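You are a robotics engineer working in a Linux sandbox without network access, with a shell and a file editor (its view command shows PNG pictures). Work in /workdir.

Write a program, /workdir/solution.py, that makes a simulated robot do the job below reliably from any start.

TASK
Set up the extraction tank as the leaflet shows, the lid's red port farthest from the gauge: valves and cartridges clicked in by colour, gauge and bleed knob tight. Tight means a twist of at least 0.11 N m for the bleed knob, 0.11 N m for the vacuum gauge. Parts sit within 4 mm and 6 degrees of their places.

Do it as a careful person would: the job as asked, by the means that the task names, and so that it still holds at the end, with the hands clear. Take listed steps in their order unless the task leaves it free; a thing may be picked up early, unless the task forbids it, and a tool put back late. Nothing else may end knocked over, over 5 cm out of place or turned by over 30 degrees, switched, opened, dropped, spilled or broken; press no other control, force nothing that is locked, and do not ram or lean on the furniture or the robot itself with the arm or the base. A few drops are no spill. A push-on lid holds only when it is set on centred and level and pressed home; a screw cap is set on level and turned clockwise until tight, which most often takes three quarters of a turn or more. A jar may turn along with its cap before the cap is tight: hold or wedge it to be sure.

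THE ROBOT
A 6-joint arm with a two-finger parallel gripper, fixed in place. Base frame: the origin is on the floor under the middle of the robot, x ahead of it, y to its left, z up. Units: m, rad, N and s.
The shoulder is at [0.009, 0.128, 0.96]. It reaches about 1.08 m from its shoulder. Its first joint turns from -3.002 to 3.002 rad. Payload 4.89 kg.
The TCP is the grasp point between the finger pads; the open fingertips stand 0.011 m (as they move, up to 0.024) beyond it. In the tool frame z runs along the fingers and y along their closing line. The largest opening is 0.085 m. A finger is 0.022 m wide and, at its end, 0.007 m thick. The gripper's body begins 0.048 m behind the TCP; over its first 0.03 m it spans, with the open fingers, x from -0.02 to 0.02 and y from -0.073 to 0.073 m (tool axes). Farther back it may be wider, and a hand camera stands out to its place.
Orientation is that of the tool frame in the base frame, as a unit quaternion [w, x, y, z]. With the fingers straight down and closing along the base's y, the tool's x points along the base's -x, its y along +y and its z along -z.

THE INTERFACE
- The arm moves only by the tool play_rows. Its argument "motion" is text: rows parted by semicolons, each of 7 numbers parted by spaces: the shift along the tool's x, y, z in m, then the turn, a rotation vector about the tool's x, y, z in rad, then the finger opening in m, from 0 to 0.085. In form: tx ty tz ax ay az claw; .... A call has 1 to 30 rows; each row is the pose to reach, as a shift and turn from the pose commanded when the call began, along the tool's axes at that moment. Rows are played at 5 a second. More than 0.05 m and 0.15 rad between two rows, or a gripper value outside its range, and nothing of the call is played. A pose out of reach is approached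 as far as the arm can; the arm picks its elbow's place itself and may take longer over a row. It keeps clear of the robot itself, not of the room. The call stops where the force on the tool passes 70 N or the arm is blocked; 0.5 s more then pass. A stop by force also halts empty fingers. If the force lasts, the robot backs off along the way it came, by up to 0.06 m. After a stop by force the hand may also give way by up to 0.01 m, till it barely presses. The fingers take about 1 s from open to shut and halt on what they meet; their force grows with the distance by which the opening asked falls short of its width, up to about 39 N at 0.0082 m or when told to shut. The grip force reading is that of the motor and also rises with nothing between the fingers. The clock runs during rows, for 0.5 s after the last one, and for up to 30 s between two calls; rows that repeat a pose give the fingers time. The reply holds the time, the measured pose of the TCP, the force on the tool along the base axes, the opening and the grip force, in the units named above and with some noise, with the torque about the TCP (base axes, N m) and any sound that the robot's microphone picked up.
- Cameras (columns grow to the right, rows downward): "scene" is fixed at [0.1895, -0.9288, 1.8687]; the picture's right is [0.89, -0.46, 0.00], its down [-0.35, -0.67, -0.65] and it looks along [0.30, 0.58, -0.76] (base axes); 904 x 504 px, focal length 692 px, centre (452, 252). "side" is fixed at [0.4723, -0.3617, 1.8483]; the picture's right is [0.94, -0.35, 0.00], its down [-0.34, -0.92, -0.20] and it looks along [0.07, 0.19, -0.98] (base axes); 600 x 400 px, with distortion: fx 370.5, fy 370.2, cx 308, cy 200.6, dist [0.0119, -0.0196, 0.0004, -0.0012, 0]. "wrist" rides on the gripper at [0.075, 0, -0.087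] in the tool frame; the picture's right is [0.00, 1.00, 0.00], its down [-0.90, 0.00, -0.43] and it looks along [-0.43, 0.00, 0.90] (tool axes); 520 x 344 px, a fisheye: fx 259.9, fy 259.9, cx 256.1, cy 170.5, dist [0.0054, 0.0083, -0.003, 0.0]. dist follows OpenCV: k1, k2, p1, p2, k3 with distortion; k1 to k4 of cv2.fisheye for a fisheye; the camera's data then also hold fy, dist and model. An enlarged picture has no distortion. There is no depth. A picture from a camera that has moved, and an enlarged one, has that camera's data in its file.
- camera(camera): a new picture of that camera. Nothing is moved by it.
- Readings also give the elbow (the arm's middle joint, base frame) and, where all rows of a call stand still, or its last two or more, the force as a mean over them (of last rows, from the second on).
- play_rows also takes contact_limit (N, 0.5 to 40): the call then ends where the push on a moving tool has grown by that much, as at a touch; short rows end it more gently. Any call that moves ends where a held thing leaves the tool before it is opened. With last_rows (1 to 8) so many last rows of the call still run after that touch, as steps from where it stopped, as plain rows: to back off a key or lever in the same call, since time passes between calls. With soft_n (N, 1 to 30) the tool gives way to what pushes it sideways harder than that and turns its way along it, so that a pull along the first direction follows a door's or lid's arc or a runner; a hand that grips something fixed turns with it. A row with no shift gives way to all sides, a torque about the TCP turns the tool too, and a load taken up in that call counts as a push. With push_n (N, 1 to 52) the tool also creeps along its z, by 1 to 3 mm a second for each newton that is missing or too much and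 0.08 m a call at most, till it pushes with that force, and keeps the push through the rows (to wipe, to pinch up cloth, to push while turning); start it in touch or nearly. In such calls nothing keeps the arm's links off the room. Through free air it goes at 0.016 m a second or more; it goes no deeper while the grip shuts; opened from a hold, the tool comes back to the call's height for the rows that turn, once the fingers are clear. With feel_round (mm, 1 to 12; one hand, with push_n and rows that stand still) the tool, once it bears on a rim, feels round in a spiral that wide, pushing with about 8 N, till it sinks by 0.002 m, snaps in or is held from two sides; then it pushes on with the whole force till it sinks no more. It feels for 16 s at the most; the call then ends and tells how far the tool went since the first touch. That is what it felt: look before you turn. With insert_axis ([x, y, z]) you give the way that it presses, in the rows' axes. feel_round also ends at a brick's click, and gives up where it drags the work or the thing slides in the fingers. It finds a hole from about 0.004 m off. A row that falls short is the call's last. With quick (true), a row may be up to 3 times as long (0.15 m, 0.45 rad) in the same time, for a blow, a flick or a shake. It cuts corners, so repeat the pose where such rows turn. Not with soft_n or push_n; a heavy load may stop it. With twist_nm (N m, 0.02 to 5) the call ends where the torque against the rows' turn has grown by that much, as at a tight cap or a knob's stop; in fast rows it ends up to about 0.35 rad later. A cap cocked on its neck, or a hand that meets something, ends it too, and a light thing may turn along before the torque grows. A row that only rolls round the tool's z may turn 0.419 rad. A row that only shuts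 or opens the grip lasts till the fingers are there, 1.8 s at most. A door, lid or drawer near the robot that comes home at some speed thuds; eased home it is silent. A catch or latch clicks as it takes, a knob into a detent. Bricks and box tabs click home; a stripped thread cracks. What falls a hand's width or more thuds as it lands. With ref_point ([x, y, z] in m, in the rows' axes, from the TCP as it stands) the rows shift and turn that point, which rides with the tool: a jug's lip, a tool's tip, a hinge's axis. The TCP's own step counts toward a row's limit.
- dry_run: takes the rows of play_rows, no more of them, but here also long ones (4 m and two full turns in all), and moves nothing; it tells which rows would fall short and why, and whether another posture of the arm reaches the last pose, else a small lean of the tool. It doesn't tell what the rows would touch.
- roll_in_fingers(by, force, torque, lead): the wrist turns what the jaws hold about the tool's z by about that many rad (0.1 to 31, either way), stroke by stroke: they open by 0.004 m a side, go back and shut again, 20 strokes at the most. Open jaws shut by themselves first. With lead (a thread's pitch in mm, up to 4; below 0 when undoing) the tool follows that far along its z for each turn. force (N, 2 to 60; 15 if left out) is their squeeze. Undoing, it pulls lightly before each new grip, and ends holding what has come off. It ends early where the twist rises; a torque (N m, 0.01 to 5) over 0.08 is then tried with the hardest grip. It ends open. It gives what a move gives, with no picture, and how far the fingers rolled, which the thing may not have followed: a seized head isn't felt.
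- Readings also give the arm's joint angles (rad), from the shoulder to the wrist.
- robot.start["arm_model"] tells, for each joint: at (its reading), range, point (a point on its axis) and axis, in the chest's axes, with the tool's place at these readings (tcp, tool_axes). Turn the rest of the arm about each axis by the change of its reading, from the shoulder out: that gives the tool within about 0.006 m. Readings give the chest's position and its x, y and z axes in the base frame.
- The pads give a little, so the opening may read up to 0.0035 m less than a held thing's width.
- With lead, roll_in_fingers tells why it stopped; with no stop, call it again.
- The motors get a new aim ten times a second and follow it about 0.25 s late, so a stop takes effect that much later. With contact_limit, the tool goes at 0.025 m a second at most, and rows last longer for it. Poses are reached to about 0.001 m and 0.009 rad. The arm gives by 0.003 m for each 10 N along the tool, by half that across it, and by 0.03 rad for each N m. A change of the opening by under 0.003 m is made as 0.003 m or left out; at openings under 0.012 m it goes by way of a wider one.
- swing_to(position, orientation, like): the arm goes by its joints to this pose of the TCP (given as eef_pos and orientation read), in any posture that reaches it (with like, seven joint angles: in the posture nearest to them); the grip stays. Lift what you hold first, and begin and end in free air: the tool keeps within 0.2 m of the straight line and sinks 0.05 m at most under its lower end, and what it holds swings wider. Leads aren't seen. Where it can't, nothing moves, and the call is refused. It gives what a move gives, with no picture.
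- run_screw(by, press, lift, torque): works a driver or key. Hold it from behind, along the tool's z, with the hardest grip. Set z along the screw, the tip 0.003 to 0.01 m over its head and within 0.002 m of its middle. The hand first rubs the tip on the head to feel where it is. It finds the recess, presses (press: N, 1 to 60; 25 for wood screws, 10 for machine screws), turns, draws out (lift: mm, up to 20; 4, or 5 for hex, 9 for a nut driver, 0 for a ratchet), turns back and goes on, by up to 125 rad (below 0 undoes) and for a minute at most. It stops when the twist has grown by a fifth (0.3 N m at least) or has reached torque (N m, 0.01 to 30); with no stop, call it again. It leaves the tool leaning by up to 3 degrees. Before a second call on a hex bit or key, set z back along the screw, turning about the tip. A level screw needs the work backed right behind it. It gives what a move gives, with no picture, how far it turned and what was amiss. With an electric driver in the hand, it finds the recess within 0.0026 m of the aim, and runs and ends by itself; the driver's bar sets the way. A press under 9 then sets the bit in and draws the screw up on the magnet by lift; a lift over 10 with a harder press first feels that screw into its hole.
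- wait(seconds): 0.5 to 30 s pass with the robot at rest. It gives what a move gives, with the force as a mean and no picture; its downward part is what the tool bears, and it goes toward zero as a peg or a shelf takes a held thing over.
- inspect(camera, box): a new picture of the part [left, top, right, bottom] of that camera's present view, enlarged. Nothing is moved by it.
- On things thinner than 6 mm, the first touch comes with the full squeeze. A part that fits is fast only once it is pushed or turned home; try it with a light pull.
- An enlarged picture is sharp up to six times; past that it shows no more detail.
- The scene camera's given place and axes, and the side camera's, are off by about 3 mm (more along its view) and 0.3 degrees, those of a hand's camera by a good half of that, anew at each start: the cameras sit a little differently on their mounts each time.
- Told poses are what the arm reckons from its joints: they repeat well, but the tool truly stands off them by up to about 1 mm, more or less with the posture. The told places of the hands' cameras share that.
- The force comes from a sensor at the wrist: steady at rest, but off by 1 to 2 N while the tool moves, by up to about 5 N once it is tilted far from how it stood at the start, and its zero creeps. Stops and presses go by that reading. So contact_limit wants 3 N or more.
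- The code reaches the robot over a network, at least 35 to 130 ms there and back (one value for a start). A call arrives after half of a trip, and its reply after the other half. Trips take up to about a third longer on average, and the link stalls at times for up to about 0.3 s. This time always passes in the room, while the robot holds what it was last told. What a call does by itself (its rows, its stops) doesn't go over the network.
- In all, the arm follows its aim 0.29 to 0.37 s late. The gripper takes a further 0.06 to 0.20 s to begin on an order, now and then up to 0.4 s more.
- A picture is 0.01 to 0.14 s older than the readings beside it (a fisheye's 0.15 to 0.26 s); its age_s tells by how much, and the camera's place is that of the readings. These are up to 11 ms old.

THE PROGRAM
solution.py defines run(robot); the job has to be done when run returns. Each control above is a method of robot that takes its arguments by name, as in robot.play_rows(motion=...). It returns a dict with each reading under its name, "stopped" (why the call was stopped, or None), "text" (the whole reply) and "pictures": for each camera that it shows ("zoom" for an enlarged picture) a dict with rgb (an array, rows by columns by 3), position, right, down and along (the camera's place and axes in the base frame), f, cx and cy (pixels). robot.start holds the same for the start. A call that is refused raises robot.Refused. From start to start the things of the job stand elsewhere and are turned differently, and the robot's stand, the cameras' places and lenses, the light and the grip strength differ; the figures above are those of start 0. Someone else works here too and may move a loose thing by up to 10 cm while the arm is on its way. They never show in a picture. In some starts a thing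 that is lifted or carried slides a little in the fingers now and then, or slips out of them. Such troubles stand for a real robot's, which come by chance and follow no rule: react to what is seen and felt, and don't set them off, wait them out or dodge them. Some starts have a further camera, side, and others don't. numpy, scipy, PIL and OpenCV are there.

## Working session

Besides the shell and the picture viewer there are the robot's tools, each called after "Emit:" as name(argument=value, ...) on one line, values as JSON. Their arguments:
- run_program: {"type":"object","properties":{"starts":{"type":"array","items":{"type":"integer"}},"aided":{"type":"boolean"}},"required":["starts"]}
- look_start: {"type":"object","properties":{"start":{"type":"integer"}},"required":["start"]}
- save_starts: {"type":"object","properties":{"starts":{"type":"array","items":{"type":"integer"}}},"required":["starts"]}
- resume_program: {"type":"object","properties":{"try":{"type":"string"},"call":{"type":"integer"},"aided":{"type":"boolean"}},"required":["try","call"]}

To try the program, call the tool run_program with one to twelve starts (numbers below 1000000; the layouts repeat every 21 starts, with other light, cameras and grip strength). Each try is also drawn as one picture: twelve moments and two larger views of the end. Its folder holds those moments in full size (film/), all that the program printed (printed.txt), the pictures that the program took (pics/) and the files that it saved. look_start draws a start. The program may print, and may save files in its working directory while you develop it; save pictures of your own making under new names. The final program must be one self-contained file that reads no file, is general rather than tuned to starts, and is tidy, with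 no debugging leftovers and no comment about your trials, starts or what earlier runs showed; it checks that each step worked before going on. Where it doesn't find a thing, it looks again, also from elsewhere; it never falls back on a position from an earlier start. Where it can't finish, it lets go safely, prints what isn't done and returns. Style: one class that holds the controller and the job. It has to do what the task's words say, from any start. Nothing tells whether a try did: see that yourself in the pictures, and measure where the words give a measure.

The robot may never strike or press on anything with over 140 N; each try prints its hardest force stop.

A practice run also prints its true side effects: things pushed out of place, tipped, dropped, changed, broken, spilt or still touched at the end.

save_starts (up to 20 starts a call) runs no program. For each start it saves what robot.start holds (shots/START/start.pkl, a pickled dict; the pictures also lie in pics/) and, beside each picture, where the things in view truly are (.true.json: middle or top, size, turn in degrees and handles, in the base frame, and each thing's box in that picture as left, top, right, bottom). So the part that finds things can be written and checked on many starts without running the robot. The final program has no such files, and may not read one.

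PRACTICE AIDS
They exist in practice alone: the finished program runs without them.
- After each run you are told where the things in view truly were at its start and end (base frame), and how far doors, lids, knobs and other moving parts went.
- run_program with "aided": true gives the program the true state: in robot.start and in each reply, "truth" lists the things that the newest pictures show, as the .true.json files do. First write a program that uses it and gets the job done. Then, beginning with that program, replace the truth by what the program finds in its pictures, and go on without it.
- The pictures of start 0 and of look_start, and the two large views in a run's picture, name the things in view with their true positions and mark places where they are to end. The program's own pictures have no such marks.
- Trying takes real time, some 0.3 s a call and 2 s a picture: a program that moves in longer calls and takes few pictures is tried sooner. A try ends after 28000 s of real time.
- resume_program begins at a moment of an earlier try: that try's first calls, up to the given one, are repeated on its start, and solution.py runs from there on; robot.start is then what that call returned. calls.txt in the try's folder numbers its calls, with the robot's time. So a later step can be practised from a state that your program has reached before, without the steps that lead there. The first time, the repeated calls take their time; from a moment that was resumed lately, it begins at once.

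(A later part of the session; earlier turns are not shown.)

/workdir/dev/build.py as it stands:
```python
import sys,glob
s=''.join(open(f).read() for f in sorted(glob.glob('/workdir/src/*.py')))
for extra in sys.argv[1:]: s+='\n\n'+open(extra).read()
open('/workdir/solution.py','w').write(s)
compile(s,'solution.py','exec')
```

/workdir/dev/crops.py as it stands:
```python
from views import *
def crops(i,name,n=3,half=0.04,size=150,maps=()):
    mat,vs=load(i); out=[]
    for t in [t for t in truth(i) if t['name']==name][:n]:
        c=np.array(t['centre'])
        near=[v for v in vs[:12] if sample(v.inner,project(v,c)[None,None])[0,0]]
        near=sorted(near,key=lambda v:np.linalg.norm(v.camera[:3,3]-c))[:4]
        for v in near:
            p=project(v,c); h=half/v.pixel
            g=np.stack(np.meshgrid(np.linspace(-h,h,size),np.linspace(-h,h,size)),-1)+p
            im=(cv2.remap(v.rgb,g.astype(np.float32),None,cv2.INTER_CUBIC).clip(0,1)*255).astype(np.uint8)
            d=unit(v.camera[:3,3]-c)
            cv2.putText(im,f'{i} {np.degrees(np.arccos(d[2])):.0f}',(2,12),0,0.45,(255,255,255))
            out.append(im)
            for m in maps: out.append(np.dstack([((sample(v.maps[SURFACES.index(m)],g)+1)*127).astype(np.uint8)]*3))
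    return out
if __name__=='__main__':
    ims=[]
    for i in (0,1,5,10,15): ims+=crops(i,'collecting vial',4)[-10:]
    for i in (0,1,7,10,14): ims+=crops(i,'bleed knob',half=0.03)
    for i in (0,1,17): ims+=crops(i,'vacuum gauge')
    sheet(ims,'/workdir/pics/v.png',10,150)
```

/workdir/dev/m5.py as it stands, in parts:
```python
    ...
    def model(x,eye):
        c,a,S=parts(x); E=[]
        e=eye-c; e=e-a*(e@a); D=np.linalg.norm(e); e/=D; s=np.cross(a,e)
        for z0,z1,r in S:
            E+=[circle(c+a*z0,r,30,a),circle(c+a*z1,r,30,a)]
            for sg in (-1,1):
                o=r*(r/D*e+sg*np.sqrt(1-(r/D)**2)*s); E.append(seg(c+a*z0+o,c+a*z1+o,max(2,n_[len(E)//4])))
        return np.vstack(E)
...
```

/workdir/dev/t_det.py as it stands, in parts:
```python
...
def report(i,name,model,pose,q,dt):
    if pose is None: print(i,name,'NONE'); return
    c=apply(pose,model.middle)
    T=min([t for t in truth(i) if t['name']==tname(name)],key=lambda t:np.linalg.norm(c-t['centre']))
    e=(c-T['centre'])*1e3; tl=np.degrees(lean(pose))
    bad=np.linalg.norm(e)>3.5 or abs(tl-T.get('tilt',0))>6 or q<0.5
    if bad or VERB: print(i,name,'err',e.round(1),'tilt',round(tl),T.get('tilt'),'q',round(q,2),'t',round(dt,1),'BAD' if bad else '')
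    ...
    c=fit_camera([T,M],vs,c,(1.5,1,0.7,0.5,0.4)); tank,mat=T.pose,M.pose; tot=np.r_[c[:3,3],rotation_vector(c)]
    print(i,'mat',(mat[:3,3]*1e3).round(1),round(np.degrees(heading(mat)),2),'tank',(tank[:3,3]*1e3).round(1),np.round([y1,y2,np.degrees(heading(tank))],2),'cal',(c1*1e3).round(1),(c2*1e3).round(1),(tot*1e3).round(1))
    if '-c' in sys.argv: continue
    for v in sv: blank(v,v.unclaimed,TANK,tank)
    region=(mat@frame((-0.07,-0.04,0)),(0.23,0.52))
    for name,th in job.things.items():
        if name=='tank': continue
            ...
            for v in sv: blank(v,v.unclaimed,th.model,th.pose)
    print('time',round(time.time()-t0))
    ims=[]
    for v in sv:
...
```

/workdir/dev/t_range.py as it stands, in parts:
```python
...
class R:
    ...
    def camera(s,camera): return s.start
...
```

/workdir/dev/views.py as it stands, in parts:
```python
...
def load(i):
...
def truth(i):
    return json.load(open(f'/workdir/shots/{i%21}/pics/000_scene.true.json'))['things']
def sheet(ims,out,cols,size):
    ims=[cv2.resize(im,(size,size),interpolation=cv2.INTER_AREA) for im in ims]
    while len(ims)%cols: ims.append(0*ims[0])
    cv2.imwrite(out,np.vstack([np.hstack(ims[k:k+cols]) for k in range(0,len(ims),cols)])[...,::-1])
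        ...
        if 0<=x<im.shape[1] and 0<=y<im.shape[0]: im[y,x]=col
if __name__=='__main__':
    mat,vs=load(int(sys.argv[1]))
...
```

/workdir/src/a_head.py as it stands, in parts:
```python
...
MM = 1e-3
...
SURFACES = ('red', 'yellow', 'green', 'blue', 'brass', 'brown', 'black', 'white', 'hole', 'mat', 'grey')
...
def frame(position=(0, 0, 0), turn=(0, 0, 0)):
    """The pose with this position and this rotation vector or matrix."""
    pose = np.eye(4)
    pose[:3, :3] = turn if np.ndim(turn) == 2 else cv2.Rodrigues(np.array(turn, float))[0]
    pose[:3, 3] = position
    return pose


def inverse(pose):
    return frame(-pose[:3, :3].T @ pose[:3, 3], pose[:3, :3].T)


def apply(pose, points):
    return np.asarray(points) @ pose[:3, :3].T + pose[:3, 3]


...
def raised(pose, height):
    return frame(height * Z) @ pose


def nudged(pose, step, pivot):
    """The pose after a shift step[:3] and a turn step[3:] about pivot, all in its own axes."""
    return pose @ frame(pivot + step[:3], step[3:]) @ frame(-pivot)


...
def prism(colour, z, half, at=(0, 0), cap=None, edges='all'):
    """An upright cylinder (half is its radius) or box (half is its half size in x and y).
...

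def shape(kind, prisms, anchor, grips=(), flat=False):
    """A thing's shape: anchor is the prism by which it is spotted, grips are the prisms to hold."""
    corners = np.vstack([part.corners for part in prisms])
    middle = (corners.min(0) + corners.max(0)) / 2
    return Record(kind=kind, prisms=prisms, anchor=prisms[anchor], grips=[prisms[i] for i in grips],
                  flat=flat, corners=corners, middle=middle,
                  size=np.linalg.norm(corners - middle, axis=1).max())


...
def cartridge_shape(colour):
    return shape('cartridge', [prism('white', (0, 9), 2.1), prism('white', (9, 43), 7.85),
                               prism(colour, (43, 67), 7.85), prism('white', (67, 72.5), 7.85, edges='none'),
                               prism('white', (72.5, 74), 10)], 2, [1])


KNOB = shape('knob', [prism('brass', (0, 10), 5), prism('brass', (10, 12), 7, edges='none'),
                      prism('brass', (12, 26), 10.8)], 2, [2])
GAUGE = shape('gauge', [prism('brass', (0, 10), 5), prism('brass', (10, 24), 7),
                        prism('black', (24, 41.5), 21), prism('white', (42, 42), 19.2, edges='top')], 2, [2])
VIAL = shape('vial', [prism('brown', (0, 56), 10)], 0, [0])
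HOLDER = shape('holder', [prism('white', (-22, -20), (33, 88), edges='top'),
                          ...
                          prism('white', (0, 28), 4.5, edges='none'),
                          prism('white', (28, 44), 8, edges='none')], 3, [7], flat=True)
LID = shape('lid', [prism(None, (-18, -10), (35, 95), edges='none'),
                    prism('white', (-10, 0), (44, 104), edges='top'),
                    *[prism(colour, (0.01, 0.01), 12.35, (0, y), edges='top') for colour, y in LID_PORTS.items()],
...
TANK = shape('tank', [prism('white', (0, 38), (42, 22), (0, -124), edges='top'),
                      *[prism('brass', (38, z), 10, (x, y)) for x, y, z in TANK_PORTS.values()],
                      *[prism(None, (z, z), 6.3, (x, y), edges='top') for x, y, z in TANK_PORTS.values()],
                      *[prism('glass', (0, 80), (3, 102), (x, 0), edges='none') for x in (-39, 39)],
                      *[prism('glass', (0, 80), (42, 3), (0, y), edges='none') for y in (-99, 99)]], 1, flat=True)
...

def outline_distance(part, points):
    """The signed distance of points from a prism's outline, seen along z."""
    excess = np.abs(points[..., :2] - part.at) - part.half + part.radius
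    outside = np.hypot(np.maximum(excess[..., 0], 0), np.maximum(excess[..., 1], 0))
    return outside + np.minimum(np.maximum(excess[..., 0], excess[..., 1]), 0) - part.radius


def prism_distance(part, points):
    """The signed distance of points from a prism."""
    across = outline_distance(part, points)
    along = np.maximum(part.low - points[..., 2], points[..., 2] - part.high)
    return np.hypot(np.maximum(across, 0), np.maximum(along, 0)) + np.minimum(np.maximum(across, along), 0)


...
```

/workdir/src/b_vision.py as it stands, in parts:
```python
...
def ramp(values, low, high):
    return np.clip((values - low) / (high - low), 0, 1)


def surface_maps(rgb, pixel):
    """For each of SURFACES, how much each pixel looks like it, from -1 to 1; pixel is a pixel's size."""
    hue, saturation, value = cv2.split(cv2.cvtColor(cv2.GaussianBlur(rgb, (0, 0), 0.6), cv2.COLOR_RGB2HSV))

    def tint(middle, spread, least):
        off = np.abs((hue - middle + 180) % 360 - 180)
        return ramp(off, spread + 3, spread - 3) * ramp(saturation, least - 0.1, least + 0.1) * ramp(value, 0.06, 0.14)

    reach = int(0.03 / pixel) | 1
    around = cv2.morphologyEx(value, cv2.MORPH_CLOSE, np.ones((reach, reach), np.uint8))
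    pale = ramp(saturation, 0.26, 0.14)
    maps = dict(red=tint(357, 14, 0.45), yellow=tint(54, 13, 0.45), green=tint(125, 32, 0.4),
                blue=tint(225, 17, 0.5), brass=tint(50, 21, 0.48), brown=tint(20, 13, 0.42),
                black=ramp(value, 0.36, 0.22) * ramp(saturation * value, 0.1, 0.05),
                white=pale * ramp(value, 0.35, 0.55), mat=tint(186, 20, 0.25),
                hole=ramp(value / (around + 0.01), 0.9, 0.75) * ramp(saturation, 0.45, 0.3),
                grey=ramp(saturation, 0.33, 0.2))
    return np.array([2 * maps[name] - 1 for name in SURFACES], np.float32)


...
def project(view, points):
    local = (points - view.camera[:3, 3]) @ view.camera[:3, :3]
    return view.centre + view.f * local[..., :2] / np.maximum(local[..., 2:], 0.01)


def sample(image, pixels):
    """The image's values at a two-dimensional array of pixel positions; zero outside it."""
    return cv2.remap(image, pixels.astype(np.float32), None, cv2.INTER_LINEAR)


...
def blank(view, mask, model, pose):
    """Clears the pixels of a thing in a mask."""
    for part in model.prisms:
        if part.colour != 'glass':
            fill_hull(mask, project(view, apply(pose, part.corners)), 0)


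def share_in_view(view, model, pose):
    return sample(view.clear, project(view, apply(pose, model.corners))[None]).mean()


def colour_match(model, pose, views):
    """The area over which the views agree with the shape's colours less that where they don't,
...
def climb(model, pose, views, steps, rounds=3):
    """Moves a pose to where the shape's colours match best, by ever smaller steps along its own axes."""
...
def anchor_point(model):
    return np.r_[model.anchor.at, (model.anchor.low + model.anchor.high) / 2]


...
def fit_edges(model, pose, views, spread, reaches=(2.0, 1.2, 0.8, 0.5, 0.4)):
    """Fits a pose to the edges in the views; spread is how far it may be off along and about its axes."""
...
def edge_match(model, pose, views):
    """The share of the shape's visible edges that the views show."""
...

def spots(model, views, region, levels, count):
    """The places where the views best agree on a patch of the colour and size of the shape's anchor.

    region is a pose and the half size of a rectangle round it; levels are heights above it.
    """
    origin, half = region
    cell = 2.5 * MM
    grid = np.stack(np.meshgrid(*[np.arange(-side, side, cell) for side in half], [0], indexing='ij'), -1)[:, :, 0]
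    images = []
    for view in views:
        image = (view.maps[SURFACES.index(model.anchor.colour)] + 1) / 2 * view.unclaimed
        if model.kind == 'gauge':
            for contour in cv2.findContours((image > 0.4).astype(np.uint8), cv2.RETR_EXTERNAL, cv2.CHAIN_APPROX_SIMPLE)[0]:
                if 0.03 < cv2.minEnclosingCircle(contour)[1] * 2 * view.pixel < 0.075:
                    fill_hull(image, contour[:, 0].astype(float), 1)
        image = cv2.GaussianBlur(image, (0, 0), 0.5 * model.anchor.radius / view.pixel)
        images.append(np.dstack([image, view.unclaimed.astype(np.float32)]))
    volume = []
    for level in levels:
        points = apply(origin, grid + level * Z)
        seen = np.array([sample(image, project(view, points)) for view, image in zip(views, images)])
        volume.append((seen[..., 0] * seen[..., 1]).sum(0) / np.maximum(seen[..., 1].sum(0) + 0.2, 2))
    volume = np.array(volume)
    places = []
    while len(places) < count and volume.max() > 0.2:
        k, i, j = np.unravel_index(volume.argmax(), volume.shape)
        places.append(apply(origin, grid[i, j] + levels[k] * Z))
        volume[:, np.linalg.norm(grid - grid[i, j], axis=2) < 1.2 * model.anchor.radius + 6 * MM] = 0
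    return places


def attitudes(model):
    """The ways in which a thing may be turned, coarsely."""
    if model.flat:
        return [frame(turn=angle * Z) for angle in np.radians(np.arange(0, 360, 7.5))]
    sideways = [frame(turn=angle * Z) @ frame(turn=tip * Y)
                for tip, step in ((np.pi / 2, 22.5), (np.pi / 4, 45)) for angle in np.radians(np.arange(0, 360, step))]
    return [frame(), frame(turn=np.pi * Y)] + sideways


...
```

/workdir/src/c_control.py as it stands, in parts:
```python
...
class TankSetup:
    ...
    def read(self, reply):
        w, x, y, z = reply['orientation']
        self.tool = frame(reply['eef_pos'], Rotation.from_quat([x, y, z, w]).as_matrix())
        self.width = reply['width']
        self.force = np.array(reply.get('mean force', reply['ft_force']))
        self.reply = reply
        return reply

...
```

View /workdir/pics/v.png

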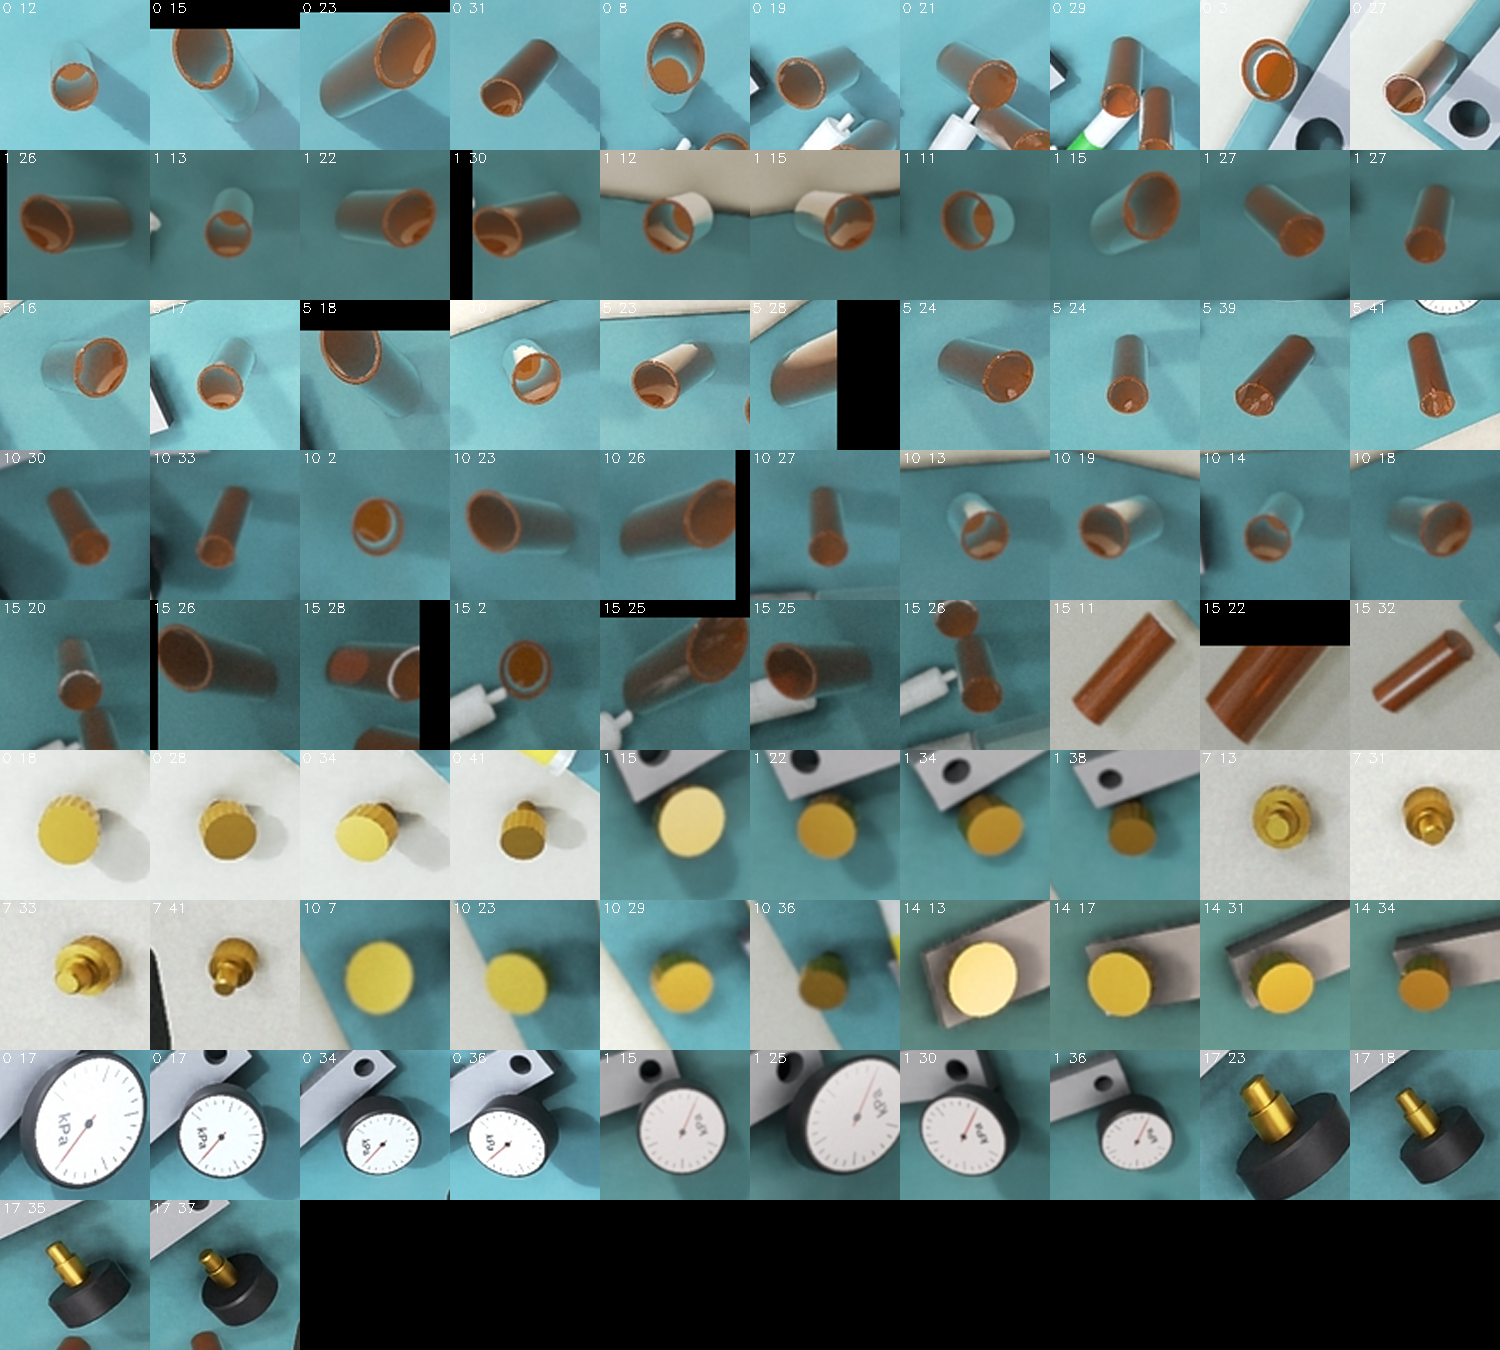

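```bash
cd /workdir && python3 - <<'E'
s=open('src/b_vision.py').read()
s=s.replace("brass=tint(50, 21, 0.48), brown=tint(20, 13, 0.42),","brass=tint(58, 28, 0.45), brown=0.35 + 0.65 * tint(19, 13, 0.35),")
s=s.replace("black=ramp(value, 0.36, 0.22) * ramp(saturation * value, 0.1, 0.05),","black=ramp(value, 0.42, 0.26) * ramp(saturation * value / (value + 0.1), 0.26, 0.16),")
a=s.index("def spots("); b=s.index("def attitudes(")
s=s[:a]+'''def spots(model, views, region, levels, count):
    """The places where the views best agree on a patch of the colour and size of the shape's anchor.

    region is a pose and the half size of a rectangle round it; levels are heights above it.
    """
    origin, half = region
    cell = 2.5 * MM
    grid = np.stack(np.meshgrid(*[np.arange(-side, side, cell) for side in half], [0], indexing='ij'), -1)[:, :, 0]
    radii = np.hypot(*np.mgrid[-12:13, -12:13]) * cell / model.anchor.radius
    is_ring = model.kind == 'gauge'
    kernel = np.exp(-((radii - 0.85) / 0.15) ** 2 if is_ring else -2 * radii ** 2)
    images = []
    for view in views:
        image = np.maximum(view.maps[SURFACES.index(model.anchor.colour)], 0) * view.unclaimed
        image = cv2.blur(cv2.dilate(image, np.ones((5, 5))) if is_ring else image, (3, 3))
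        images.append(np.dstack([image, view.unclaimed.astype(np.float32)]))
    volume = []
    for level in levels:
        points = apply(origin, grid + level * Z)
        seen = sum(sample(image, project(view, points)) for view, image in zip(views, images))
        volume.append(cv2.filter2D(seen[..., 0] / np.maximum(seen[..., 1] + 0.2, 2), -1, kernel / kernel.sum()))
    volume = np.array(volume)
    places = []
    while len(places) < count and volume.max() > 0.12:
        k, i, j = np.unravel_index(volume.argmax(), volume.shape)
        places.append(apply(origin, grid[i, j] + levels[k] * Z))
        volume[:, np.linalg.norm(grid - grid[i, j], axis=2) < 1.2 * model.anchor.radius + 6 * MM] = 0
    return places


'''+s[b:]
a=s.index("def attitudes(")
s=s[:a]+'''def guesses_at(model, place):
    """The poses, coarsely, in which a thing may be when its anchor was spotted at a place."""
    if model.flat:
        return [frame(place, angle * Z) @ frame(-anchor_point(model)) for angle in np.radians(np.arange(0, 360, 7.5))]
    turns = [frame(turn=angle * Z) @ frame(turn=tip * Y)
             for tip, step in ((np.pi / 2, 22.5), (np.pi / 4, 45)) for angle in np.radians(np.arange(0, 360, step))]
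    poses = [frame(place) @ turn @ frame(-anchor_point(model)) for turn in turns + [frame(), frame(turn=np.pi * Y)]]
    return poses + [raised(pose, share * (model.anchor.low - model.anchor.high))
                    for pose in poses[-2:] for share in (0.25, 0.5)]


def is_standing(pose):
    return abs(pose[2, 2]) > np.cos(0.35)


def stood_up(model, pose):
    """A round thing's pose with its axis set exactly vertical."""
    turn = frame(turn=np.pi * Y * (pose[2, 2] < 0))
    return frame(apply(pose, anchor_point(model))) @ turn @ frame(-anchor_point(model))


def best_views(model, pose, views, count=4):
    """The views that show a thing from nearest by."""
    showing = [view for view in views if share_in_view(view, model, pose) > 0.6]
    return sorted(showing, key=lambda view: np.linalg.norm(view.camera[:3, 3] - pose[:3, 3]))[:count]


def match(model, pose, views):
    """How well the views show a shape at a pose, from 0 to 1."""
    return (max(colour_match(model, pose, views)[1], 0) + edge_match(model, pose, views)) / 2


def settle(model, pose, views):
    """Fits a roughly known pose of a thing at rest to the views; gives it with how well it matches."""
    if model.flat:
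        pose = climb(model, pose, views, [3 * MM, 3 * MM, 4 * MM, 0, 0, 0.04])
        tilt = 1e-4 if model.kind == 'tank' else 0.1
        spread = [0.01, 0.01, 0.01, tilt, tilt, 0.1]
        pose = fit_edges(model, pose, views, spread, (5, 4, 3, 3, 2, 2))
    else:
        if not is_standing(pose):
            pose = climb(model, pose, views, [2.5 * MM, 2.5 * MM, 2.5 * MM, 0.16, 0.16, 0])
        tilt = 1e-4 if is_standing(pose) else 0.2
        if is_standing(pose):
            pose = climb(model, stood_up(model, pose), views, [2.5 * MM, 2.5 * MM, 4 * MM, 0, 0, 0])
        spread = [0.003, 0.003, 0.003, tilt, tilt, 1e-4]
        pose = fit_edges(model, pose, views, spread, (3, 2.5))
    pose = fit_edges(model, pose, views, spread)
    return pose, match(model, pose, views)


def search(model, views, region, levels):
    """The pose at which a shape best matches the views within a region, and how well it does."""
    guesses = []
    for place in spots(model, views, region, levels, 14 if model.kind == 'holder' else 7):
        near = sorted(views, key=lambda view: np.linalg.norm(view.camera[:3, 3] - place))
        near = [view for view in near if sample(view.clear, project(view, place)[None, None])[0, 0]][:4]
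        scored = sorted(((colour_match(model, pose, near)[0] / max(len(near), 2), pose)
                         for pose in guesses_at(model, place)), key=lambda pair: -pair[0])
        guesses += scored[:1] + [pair for pair in scored if pair[1][2, 2] > 0.99 and pair is not scored[0]][:1]
    results = [(None, 0.0)]
    for _, pose in sorted(guesses, key=lambda pair: -pair[0])[:5]:
        if len(near := best_views(model, pose, views)) >= 2:
            results.append(settle(model, pose, near))
    pose, quality = max(results, key=lambda pair: pair[1])
    if pose is not None and not model.flat and len(near := best_views(model, pose, views)) >= 2:
        flipped = nudged(pose, np.r_[0, 0, 0, np.pi * X], anchor_point(model))
        pose, quality = max((pose, quality), settle(model, flipped, near), key=lambda pair: pair[1])
    return pose, quality

'''
open('src/b_vision.py','w').write(s)
s=open('src/a_head.py').read()
s=s.replace("VIAL = shape('vial', [prism('brown', (0, 56), 10)], 0, [0])","VIAL = shape('vial', [prism('brown', (0, 56), 10), prism('brown', (56.01, 56.01), 8.7, edges='top')], 0, [0])")
open('src/a_head.py','w').write(s)
s=open('dev/t_det.py').read()
s=s.replace("np.linalg.norm(e)>3.5","np.linalg.norm(e)>4.5").replace("or q<0.5","or q<0.35")
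s=s.replace("    print(i,'mat'","    if '-c' in sys.argv: print(i,'mat'").replace("    print('time',round(time.time()-t0))\n","    print(i,'time',round(time.time()-t0),'q',' '.join(Q)); Q.clear()\n").replace("    c=apply(pose,model.middle)\n","    c=apply(pose,model.middle); Q.append('%s%d'%(model.kind[:2],q*100))\n").replace("VERB=","Q=[]\nVERB=")
open('dev/t_det.py','w').write(s)
E
python3 dev/build.py; cd dev; (python3 t_det.py 0 1 2 3 5 > /tmp/a.txt & python3 t_det.py 7 10 14 15 17 > /tmp/b.txt; wait); cat /tmp/a.txt /tmp/b.txt
```

```text
0 vial 1 err [ 0.5 -0.4  2.3] tilt 180 0 q 0.5 t 0.7 BAD
0 vial 2 err [ 0.8 -0.4  0.6] tilt 180 0 q 0.49 t 0.7 BAD
0 vial 3 err [ 0.7 -0.3  0.9] tilt 180 0 q 0.33 t 0.7 BAD
0 vial 4 err [ 0.7 -0.5  0.8] tilt 180 0 q 0.34 t 0.7 BAD
0 time 15 q li84 ho91 ga52 ca69 ca69 ca73 ca77 vi49 vi49 vi33 vi33 kn65 va81 va70 va78 va74
1 vial 1 err [-0.3  1.9  0.8] tilt 180 0 q 0.45 t 0.7 BAD
1 vial 2 err [-0.2  1.7  1.5] tilt 180 0 q 0.5 t 0.7 BAD
1 vial 3 err [-0.   1.8  0.7] tilt 180 0 q 0.43 t 0.7 BAD
1 vial 4 err [-0.1  1.8  0.7] tilt 180 0 q 0.42 t 0.7 BAD
1 red valve err [-0.4  1.9 22.4] tilt 180 0 q 0.73 t 0.8 BAD
1 yellow valve err [-9.6 -8.7 -0.8] tilt 89 90 q 0.44 t 0.8 BAD
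1 time 15 q li87 ho91 ga60 ca83 ca71 ca86 ca81 vi45 vi49 vi42 vi42 kn45 va73 va43 va80 va82
2 red cartridge err [  9.  466.2 -11.6] tilt 96 0 q 0.36 t 0.8 BAD
2 vial 2 err [-0.   0.1  0.3] tilt 180 0 q 0.42 t 0.7 BAD
2 vial 3 err [ 0.2  0.1 -0.1] tilt 180 0 q 0.39 t 0.7 BAD
2 vial 4 err [0.3 0.1 0.2] tilt 180 0 q 0.31 t 0.7 BAD
2 blue valve err [ 0.5 -0.2 20.9] tilt 180 0 q 0.56 t 0.8 BAD
2 time 15 q li86 ho92 ga73 ca36 ca88 ca86 ca78 vi43 vi41 vi38 vi31 kn66 va60 va73 va82 va55
3 vacuum gauge err [ -7.4 492.9  -8.9] tilt 82 0 q 0.55 t 0.9 BAD
3 vial 1 err [-0.9  0.6  0.3] tilt 180 0 q 0.43 t 0.7 BAD
3 vial 2 err [-0.6  0.1 -0.1] tilt 180 0 q 0.41 t 0.7 BAD
3 vial 3 err [-0.7 -0.   0.3] tilt 180 0 q 0.46 t 0.7 BAD
3 red valve err [-0.3 -0.3 20.7] tilt 180 0 q 0.71 t 0.7 BAD
3 time 14 q li86 ho90 ga55 ca73 ca73 ca79 ca81 vi42 vi41 vi45 vi39 kn39 va71 va70 va87 va68
5 vial 2 err [ 0.1  0.7 -0.3] tilt 180 0 q 0.44 t 0.6 BAD
5 vial 3 err [ 0.4  0.7 -0.5] tilt 180 0 q 0.43 t 0.6 BAD
5 vial 4 err [ 0.   0.7 -0.5] tilt 0 0 q 0.31 t 0.6 BAD
5 time 14 q li83 ho96 ga58 ca78 ca64 ca80 ca78 vi43 vi44 vi43 vi31 kn49 va77 va84 va77 va68
7 vial 1 err [-0.   0.7 -0.7] tilt 180 0 q 0.44 t 0.7 BAD
7 vial 2 err [-0.1  0.4 -0.5] tilt 180 0 q 0.47 t 0.7 BAD
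7 vial 3 err [-0.2  0.6 -0.7] tilt 180 0 q 0.41 t 0.7 BAD
7 vial 4 err [-0.1  0.7 -0.9] tilt 180 0 q 0.39 t 0.7 BAD
7 time 15 q li86 ho95 ga58 ca79 ca78 ca88 ca83 vi43 vi47 vi40 vi39 kn62 va67 va76 va81 va79
10 vacuum gauge err [ 0.  -0.1 -0.1] tilt 0 0 q 0.35 t 0.9 BAD
10 vial 1 err [ 0.  -0.3 -1.4] tilt 180 0 q 0.36 t 0.6 BAD
10 vial 2 err [ 0.1 -0.1 -0.7] tilt 180 0 q 0.35 t 0.7 BAD
10 vial 3 err [ 0.1 -0.2 -0.6] tilt 180 0 q 0.39 t 0.6 BAD
10 vial 4 err [ 0.  -0.2 -1.6] tilt 180 0 q 0.34 t 0.6 BAD
10 time 15 q li87 ho91 ga34 ca74 ca77 ca80 ca71 vi36 vi35 vi39 vi33 kn56 va66 va77 va84 va79
14 vial 1 err [-0.5  0.2  0. ] tilt 180 0 q 0.5 t 0.7 BAD
14 vial 2 err [0.1 0.1 0.7] tilt 180 0 q 0.43 t 0.7 BAD
14 vial 3 err [ 0.1  0.8 -0.4] tilt 180 0 q 0.4 t 0.6 BAD
14 time 14 q li87 ho87 ga72 ca88 ca79 ca85 ca80 vi49 vi42 vi39 vi43 kn47 va80 va80 va86 va60
15 vial 1 err [ -1.4  -3.6 -13.4] tilt 77 90 q 0.6 t 0.7 BAD
15 vial 2 err [-1.   0.1 -0.2] tilt 180 0 q 0.39 t 0.7 BAD
15 vial 3 err [-1.2 -0.   0.2] tilt 180 0 q 0.36 t 0.7 BAD
15 vial 4 err [-1.4 -0.   1.3] tilt 0 0 q 0.35 t 0.7 BAD
15 bleed knob err [ 0.5 -0.2 -0. ] tilt 6 0 q 0.68 t 0.8 BAD
15 red valve err [-1.2 -0.3 21.5] tilt 180 0 q 0.7 t 0.6 BAD
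15 time 15 q li87 ho86 ga54 ca81 ca81 ca83 ca80 vi59 vi39 vi35 vi34 kn67 va69 va72 va80 va70
17 vial 3 err [ 0.1 -0.   0.8] tilt 180 0 q 0.37 t 0.7 BAD
17 vial 4 err [0.3 0.  0.6] tilt 180 0 q 0.37 t 0.6 BAD
17 blue valve err [ -7.8 -12.2  -1.6] tilt 90 90 q 0.61 t 0.8 BAD
17 time 14 q li88 ho91 ga60 ca86 ca73 ca81 ca85 vi45 vi43 vi36 vi36 kn62 va82 va86 va84 va61
```

```bash
cd /workdir && python3 - <<'E'
s=open('src/b_vision.py').read()
a=s.index("def search(")
s=s[:a]+'''def oddness(model, pose, bench):
    """How much a pose speaks against itself: upside down, sunk into the bench or floating over it."""
    foot = apply(inverse(bench) @ pose, model.corners)[:, 2].min()
    return 0.12 * (pose[2, 2] < -0.94) + 0.3 * (ramp(foot, -0.011, -0.03) + ramp(foot, 0.016, 0.04))


def search(model, views, region):
    """The pose at which a shape best matches the views within a region of the bench, and how well it does."""
    guesses = []
    for place in spots(model, views, region, 14 if model.kind == 'holder' else 7):
        near = sorted(views, key=lambda view: np.linalg.norm(view.camera[:3, 3] - place))
        near = [view for view in near if sample(view.clear, project(view, place)[None, None])[0, 0]][:4]
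        scored = sorted(((colour_match(model, pose, near)[0] / max(len(near), 2), pose)
                         for pose in guesses_at(model, place)), key=lambda pair: -pair[0])
        guesses += scored[:1] + [pair for pair in scored if pair[1][2, 2] > 0.99 and pair is not scored[0]][:1]

    def judged(pose):
        if len(near := best_views(model, pose, views)) < 2:
            return None, 0.0
        pose, quality = settle(model, pose, near)
        return pose, quality - oddness(model, pose, region[0])

    results = [judged(pose) for _, pose in sorted(guesses, key=lambda pair: -pair[0])[:6]]
    pose, quality = max([(None, 0.0)] + results, key=lambda pair: pair[1])
    if pose is not None and not model.flat:
        flipped = judged(nudged(pose, np.r_[0, 0, 0, np.pi * X], anchor_point(model)))
        pose, quality = max((pose, quality), flipped, key=lambda pair: pair[1])
    return pose, quality


def overlap(first, first_pose, second, second_pose):
    """Whether two shapes would stand in one another."""
    def inside(model, pose, point):
        return min(prism_distance(part, apply(inverse(pose), point)) for part in model.prisms) < 3 * MM

    return (inside(first, first_pose, apply(second_pose, anchor_point(second)))
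            or inside(second, second_pose, apply(first_pose, anchor_point(first))))


def identify(things, views, region):
    """Searches the views for things, the most distinct first, each claiming its pixels."""
    results = {}
    while things:
        for model in {id(thing.model): thing.model for thing in things if id(thing.model) not in results}.values():
            results[id(model)] = search(model, views, region)
        thing = max(things, key=lambda thing: results[id(thing.model)][1] - thing.model.least)
        pose, quality = results.pop(id(thing.model))
        if quality < thing.model.least:
            return
        thing.pose, thing.quality = pose, quality
        things = [other for other in things if other is not thing]
        for view in views:
            blank(view, view.unclaimed, thing.model, pose)
        for other in things:
            rival = results.get(id(other.model), (None,))[0]
            if rival is None or overlap(thing.model, pose, other.model, rival):
                results.pop(id(other.model), None)

'''
s=s.replace("def spots(model, views, region, levels, count):","def spots(model, views, region, count):")
s=s.replace("region is a pose and the half size of a rectangle round it; levels are heights above it.","region is a pose on the bench and the half size of a rectangle round it.")
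s=s.replace("    cell = 2.5 * MM\n","    cell = 2.5 * MM\n    levels = np.arange(0.008, 0.035, 0.005) if model.flat else np.arange(0, 0.066, 0.006)\n")
open('src/b_vision.py','w').write(s)
s=open('src/a_head.py').read()
s=s.replace("VIAL = shape('vial', [prism('brown', (0, 56), 10), prism('brown', (56.01, 56.01), 8.7, edges='top')], 0, [0])","VIAL = shape('vial', [prism('brown', (0, 56), 10)], 0, [0], least=0.25)")
s=s.replace("def shape(kind, prisms, anchor, grips=(), flat=False):","def shape(kind, prisms, anchor, grips=(), flat=False, least=0.4):")
s=s.replace("flat=flat, corners","flat=flat, least=least, corners")
s=s.replace("prism('brass', (12, 26), 10.8)], 2, [2])","prism('brass', (12, 26), 10.8)], 2, [2], least=0.3)")
s=s.replace("19.2, edges='top')], 2, [2])","19.2, edges='top')], 2, [2], least=0.3)")
open('src/a_head.py','w').write(s)
s=open('dev/t_det.py').read()
a=s.index("    for name,th in job.things.items():"); b=s.index("    print(i,'time'")
s=s[:a]+'''    loose=[t for t in job.things.values() if t.name!='tank']
    identify(loose,sv,region)
    for th in loose: report(i,th.name,th.model,th.pose,getattr(th,'quality',0),0)
'''+s[b:]
s=s.replace("or q<0.35","")
open('dev/t_det.py','w').write(s)
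E
cat > dev/both.sh <<'E'
cd /workdir; python3 dev/build.py; cd dev; export OMP_NUM_THREADS=1 OPENBLAS_NUM_THREADS=1; (python3 $1 0 1 2 3 5 > /tmp/a.txt 2>&1 & python3 $1 7 10 14 15 17 > /tmp/b.txt 2>&1; wait); cat /tmp/a.txt /tmp/b.txt
E
bash dev/both.sh t_det.py
```

```text
0 time 17 q li84 ho91 ga52 ca69 ca69 ca73 ca78 vi50 vi48 vi42 vi35 kn65 va81 va70 va78 va74
1 yellow valve err [-9.6 -8.7 -0.8] tilt 89 90 q 0.44 t 0 BAD
1 time 17 q li87 ho91 ga60 ca83 ca71 ca86 ca81 vi44 vi49 vi42 vi42 kn45 va72 va43 va80 va82
2 vial holder NONE
2 red cartridge NONE
2 time 17 q li86 ga73 ca88 ca86 ca78 vi41 vi41 vi39 vi32 kn66 va72 va73 va82 va55
3 time 17 q li86 ho90 ga54 ca73 ca73 ca79 ca82 vi42 vi45 vi43 vi41 kn39 va70 va70 va87 va68
5 time 15 q li83 ho97 ga58 ca78 ca64 ca80 ca78 vi43 vi43 vi42 vi31 kn49 va77 va84 va77 va68
7 blue valve err [-7.9 11.5 -2. ] tilt 94 90 q 0.61 t 0 BAD
7 time 17 q li86 ho95 ga58 ca79 ca78 ca88 ca83 vi43 vi47 vi41 vi39 kn50 va67 va75 va81 va61
10 time 16 q li87 ho91 ga34 ca74 ca77 ca80 ca71 vi36 vi39 vi36 vi33 kn56 va66 va77 va84 va79
14 time 16 q li87 ho87 ga72 ca88 ca79 ca85 ca80 vi49 vi42 vi43 vi39 kn47 va80 va79 va86 va59
15 vial 1 err [-1.9 -2.6 -7.6] tilt 75 90 q 0.38 t 0 BAD
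15 bleed knob err [ 0.5 -0.2 -0. ] tilt 6 0 q 0.68 t 0 BAD
15 time 16 q li87 ho86 ga54 ca81 ca81 ca83 ca80 vi37 vi38 vi35 vi37 kn67 va69 va72 va80 va70
17 blue valve err [ -7.8 -12.2  -1.6] tilt 90 90 q 0.61 t 0 BAD
17 time 16 q li88 ho91 ga60 ca86 ca73 ca81 ca85 vi45 vi42 vi37 vi36 kn62 va82 va86 va84 va61
```

```bash
cd /workdir && python3 - <<'E'
s=open('src/b_vision.py').read()
a=s.index("    if pose is not None and not model.flat:\n        flipped"); b=s.index("def overlap(")
s=s[:a]+'''    if pose is None or model.flat:
        return pose, quality
    turns = [np.pi * X] if is_standing(pose) else [pose[2, :3] * quarter * np.pi / 2 for quarter in (1, 2, 3)]
    results = [judged(nudged(pose, np.r_[0, 0, 0, turn], anchor_point(model))) for turn in turns]
    return max([(pose, quality)] + results, key=lambda pair: pair[1])


'''+s[b:]
a=s.index("def identify(")
s=s[:a]+'''def identify(things, views, region):
    """Searches the views for things, the most distinct first, each claiming its pixels."""
    found = {}
    while things:
        distinct = [thing for thing in things if found.get(id(thing.model), (None, 0))[1] > 0.65]
        for thing in distinct or things:
            if id(thing.model) not in found:
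                found[id(thing.model)] = search(thing.model, views, region)
        thing = max(distinct or things, key=lambda thing: found[id(thing.model)][1] - thing.model.least)
        pose, quality = found.pop(id(thing.model))
        if quality < thing.model.least:
            return
        thing.pose, thing.quality = pose, quality
        for view in views:
            blank(view, view.unclaimed, thing.model, pose)
        things = [other for other in things if other is not thing]
        found = {id(other.model): rival for other in things if (rival := found.get(id(other.model)))
                 and rival[1] > 0.65 and not overlap(thing.model, pose, other.model, rival[0])}

'''
open('src/b_vision.py','w').write(s)
E
bash dev/both.sh t_det.py; cd dev; python3 - <<'E'
from crops import *
ims=crops(2,'red cartridge',half=0.05,maps=['red'])+crops(3,'yellow cartridge',half=0.05,maps=['yellow'])+crops(10,'vacuum gauge',maps=['black'])+crops(3,'bleed knob',half=0.03,maps=['brass'])+crops(15,'collecting vial',4,maps=['brown'])[-6:]
sheet(ims,'/workdir/pics/v.png',8,150)
E
```

```text
0 time 23 q li84 ho91 ga52 ca69 ca69 ca73 ca77 vi50 vi48 vi42 vi35 kn65 va81 va70 va78 va74
1 time 27 q li87 ho91 ga60 ca83 ca72 ca87 ca81 vi44 vi49 vi42 vi42 kn45 va72 va64 va80 va82
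2 vial holder err [ 350.7 -216.6   -1.5] tilt 4 0 q 0.42 t 0 BAD
2 red cartridge NONE
2 time 32 q li86 ho42 ga73 ca88 ca86 ca78 vi41 vi41 vi39 vi32 kn66 va72 va73 va82 va55
3 time 26 q li86 ho90 ga54 ca73 ca73 ca79 ca82 vi43 vi45 vi42 vi41 kn39 va70 va70 va87 va68
5 time 23 q li83 ho97 ga58 ca78 ca64 ca80 ca78 vi43 vi43 vi42 vi31 kn51 va77 va84 va77 va68
7 time 23 q li86 ho95 ga58 ca80 ca78 ca89 ca83 vi47 vi47 vi41 vi39 kn50 va67 va75 va81 va79
10 time 21 q li87 ho91 ga42 ca73 ca77 ca80 ca71 vi36 vi39 vi36 vi33 kn56 va66 va77 va84 va79
14 time 24 q li87 ho87 ga72 ca88 ca79 ca85 ca80 vi49 vi42 vi43 vi39 kn47 va80 va79 va86 va60
15 vacuum gauge NONE
15 vial 1 err [-1.9 -2.8 -8.2] tilt 105 90 q 0.37 t 0 BAD
15 bleed knob err [ 0.5 -0.2 -0. ] tilt 6 0 q 0.68 t 0 BAD
15 time 22 q li87 ho86 ca81 ca81 ca83 ca80 vi37 vi38 vi35 vi37 kn67 va69 va72 va80 va70
17 time 21 q li88 ho91 ga59 ca86 ca73 ca81 ca85 vi45 vi42 vi37 vi36 kn62 va82 va86 va84 va70
```

View /workdir/pics/v.png

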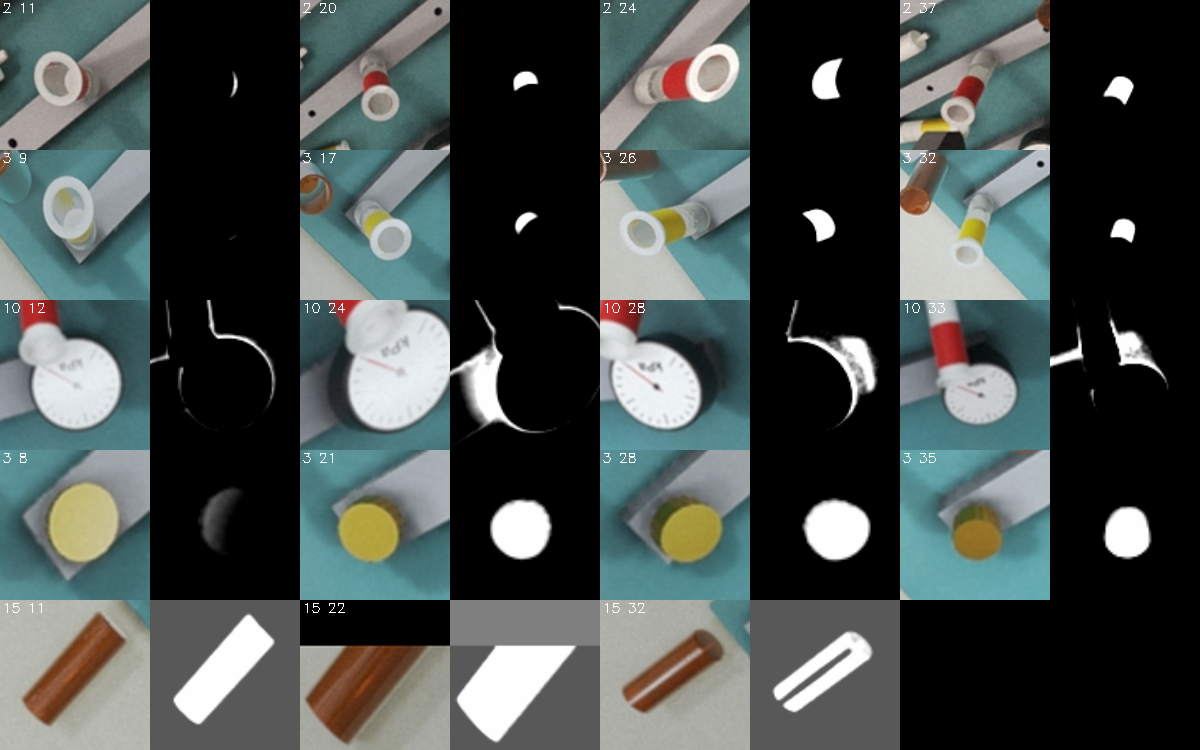

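```bash
cd /workdir && python3 - <<'E'
s=open('src/b_vision.py').read()
s=s.replace("black=ramp(value, 0.42, 0.26) * ramp(saturation * value / (value + 0.1), 0.26, 0.16),","black=ramp(value, 0.42, 0.26) * ramp(saturation * value, 0.085, 0.05),")
s=s.replace("brass=tint(58, 28, 0.45)","brass=tint(58, 28, 0.38)")
s=s.replace("14 if model.kind == 'holder' else 7","20 if model.kind == 'holder' else 7")
open('src/b_vision.py','w').write(s)
s=open('src/a_head.py').read()
s=s.replace("\n\ndef outline_distance","""LEAFLET = shape('leaflet', [prism('white', (0, 300), (2, 250))], 0)
LEAFLET_PLACE = frame((0.13, -0.01, -0.008), 0.55 * Y)


def outline_distance""",1)
s=s.replace("flat=True)\n\nLEAFLET","flat=True)\nLEAFLET")
open('src/a_head.py','w').write(s)
s=open('dev/t_det.py').read()
s=s.replace("    for v in sv: blank(v,v.unclaimed,TANK,tank)","    for v in sv: blank(v,v.unclaimed,TANK,tank); blank(v,v.unclaimed,LEAFLET,mat@LEAFLET_PLACE)\n    pickle.dump((c,tank,mat),open(f'/workdir/dev/cal{i}.pkl','wb'))")
open('dev/t_det.py','w').write(s)
E
grep -n "LEAFLET" -B2 -A2 src/a_head.py | head -20; bash dev/both.sh t_det.py; cd dev; cat > dbg.py <<'E'
from views import *
def prep(i):
    mat,vs=load(i); c,tank,mat=pickle.load(open(f'/workdir/dev/cal{i}.pkl','rb'))
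    for v in vs: v.camera=v.told@c; blank(v,v.unclaimed,TANK,tank); blank(v,v.unclaimed,LEAFLET,mat@LEAFLET_PLACE)
    return mat,vs[:12],(mat@frame((-0.07,-0.04,0)),(0.23,0.52))
def dbg(i,name,model):
    mat,vs,region=prep(i)
    c=np.array([t for t in truth(i) if t['name']==name][0]['centre'])
    print(name,c,[((p-c)*1e3).round().tolist() for p in spots(model,vs,region,7)])
    pose=frame(c)@frame(-model.middle); near=best_views(model,pose,vs)
    print(len(near),colour_match(model,pose,near),edge_match(model,pose,near))
    p,q=settle(model,pose,near); print((apply(p,model.middle)-c)*1e3,q,colour_match(model,p,near),edge_match(model,p,near))
if __name__=='__main__':
    dbg(2,'red cartridge',cartridge_shape('red')); dbg(15,'vacuum gauge',GAUGE); dbg(10,'vacuum gauge',GAUGE)
E
python3 dbg.py
```

```text
136-                    prism('grey', (0, 13), (12.5, 52.5), (-45, -300), edges='top'),
137-                    prism('grey', (0, 14), (17.7, 95.7), (-195, -288), edges='top')], 0, flat=True)
138:LEAFLET = shape('leaflet', [prism('white', (0, 300), (2, 250))], 0)
139:LEAFLET_PLACE = frame((0.13, -0.01, -0.008), 0.55 * Y)
140-
141-
0 time 25 q li84 ho91 ga50 ca69 ca69 ca73 ca77 vi50 vi48 vi36 vi36 kn73 va82 va69 va79 va74
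1 time 23 q li87 ho91 ga61 ca83 ca71 ca87 ca81 vi45 vi49 vi42 vi42 kn55 va72 va65 va80 va82
2 time 24 q li86 ho92 ga72 ca70 ca88 ca86 ca78 vi41 vi41 vi39 vi32 kn72 va72 va73 va82 va55
3 time 21 q li86 ho90 ga55 ca73 ca73 ca80 ca82 vi44 vi45 vi43 vi41 kn49 va70 va70 va87 va68
5 time 24 q li83 ho97 ga57 ca78 ca64 ca80 ca78 vi43 vi43 vi42 vi31 kn58 va77 va84 va77 va68
7 time 23 q li86 ho95 ga58 ca80 ca78 ca89 ca83 vi47 vi47 vi41 vi39 kn54 va67 va75 va81 va79
10 time 23 q li87 ho91 ga46 ca73 ca77 ca80 ca71 vi36 vi39 vi36 vi33 kn60 va66 va77 va84 va79
14 time 23 q li87 ho87 ga71 ca88 ca79 ca85 ca80 vi49 vi42 vi43 vi39 kn57 va80 va78 va87 va59
15 vacuum gauge NONE
15 vial 1 err [-1.9 -2.8 -8.2] tilt 105 90 q 0.37 t 0 BAD
15 bleed knob err [ 0.6 -0.3  0.1] tilt 6 0 q 0.72 t 0 BAD
15 time 23 q li87 ho86 ca81 ca81 ca83 ca80 vi37 vi38 vi35 vi37 kn71 va69 va72 va80 va70
17 time 21 q li88 ho91 ga63 ca86 ca73 ca81 ca85 vi45 vi42 vi37 vi36 kn70 va82 va86 va84 va70
red cartridge [ 0.667 -0.312  0.788] [[10.0, 487.0, -10.0], [113.0, 587.0, -40.0], [100.0, 577.0, -16.0], [95.0, 592.0, -10.0], [0.0, -1.0, 2.0], [83.0, 582.0, 8.0], [25.0, 492.0, -34.0]]
4 (np.float64(0.001101935381955029), np.float64(0.6295472421029046)) 0.6863989165341741
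[0.21732978 0.10357778 0.79090618] 0.7079018046854441 (np.float64(0.0011402751116283095), np.float64(0.654646030075484)) 0.7611575792954041
vacuum gauge [ 0.802 -0.179  0.769] [[-46.0, 552.0, -8.0], [-76.0, 539.0, -2.0], [-1.0, -1.0, 4.0], [-56.0, 582.0, -14.0], [-49.0, 519.0, 4.0], [-81.0, 449.0, 10.0], [-19.0, 574.0, -20.0]]
4 (np.float64(0.0023059552216178007), np.float64(0.5128448963503224)) 0.4563128401489841
[-1.0868383   0.08332625  1.30512015] 0.5912764634591351 (np.float64(0.0024726357560258395), np.float64(0.5510145738037073)) 0.6315383531145629
vacuum gauge [ 0.747 -0.06   0.772] [[-41.0, 555.0, -12.0], [-63.0, 585.0, -18.0], [-41.0, 607.0, -18.0], [-0.0, -0.0, -6.0], [-145.0, 10.0, -12.0], [-73.0, 552.0, -0.0], [-73.0, 512.0, 6.0]]
4 (np.float64(0.0012946469522347923), np.float64(0.2766496861401759)) 0.47768779296293484
[ 0.04627001 -0.09450523 -0.06791052] 0.37310691563876397 (np.float64(0.0013032307378653212), np.float64(0.2783156654306106)) 0.4678981658469173
```

```bash
cd /workdir && python3 - <<'E'
s=open('src/b_vision.py').read()
s=s.replace("20 if model.kind == 'holder' else 7","{'holder': 20, 'gauge': 12}.get(model.kind, 7)")
s=s.replace("results = [judged(pose) for _, pose in sorted(guesses, key=lambda pair: -pair[0])[:6]]","""guesses = sorted(guesses, key=lambda pair: -pair[0])[:24 if model.kind == 'gauge' else 7]
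    results = [judged(pose) for area, pose in guesses if area > 0]""")
open('src/b_vision.py','w').write(s)
E
bash dev/both.sh t_det.py
```

```text
0 vacuum gauge NONE
0 blue cartridge NONE
0 time 22 q li84 ho91 ca69 ca69 ca73 vi50 vi48 vi33 vi32 kn73 va82 va69 va79 va74
1 time 20 q li87 ho91 ga61 ca83 ca71 ca87 ca81 vi49 vi45 vi42 vi42 kn55 va72 va65 va80 va82
2 red cartridge NONE
2 time 21 q li86 ho92 ga71 ca88 ca86 ca78 vi41 vi41 vi39 vi32 kn72 va72 va73 va82 va55
3 vacuum gauge NONE
3 time 20 q li86 ho90 ca73 ca73 ca80 ca82 vi44 vi45 vi43 vi41 kn49 va70 va70 va87 va68
5 time 24 q li83 ho97 ga57 ca78 ca64 ca80 ca78 vi43 vi43 vi42 vi30 kn58 va77 va84 va77 va68
7 time 20 q li86 ho95 ga58 ca80 ca78 ca89 ca83 vi47 vi47 vi41 vi39 kn54 va67 va75 va81 va79
10 vial 3 NONE
10 vial 4 NONE
10 time 19 q li87 ho91 ga46 ca73 ca77 ca80 ca71 vi36 vi35 kn60 va66 va77 va84 va79
14 time 20 q li87 ho87 ga71 ca88 ca79 ca85 ca80 vi49 vi42 vi43 vi39 kn57 va80 va78 va87 va59
15 bleed knob err [ 0.6 -0.3  0.1] tilt 6 0 q 0.72 t 0 BAD
15 time 18 q li87 ho86 ga59 ca81 ca81 ca83 ca80 vi53 vi38 vi35 vi33 kn71 va69 va72 va80 va70
17 time 19 q li88 ho91 ga63 ca86 ca73 ca81 ca85 vi45 vi42 vi36 vi30 kn70 va82 va86 va84 va70
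```

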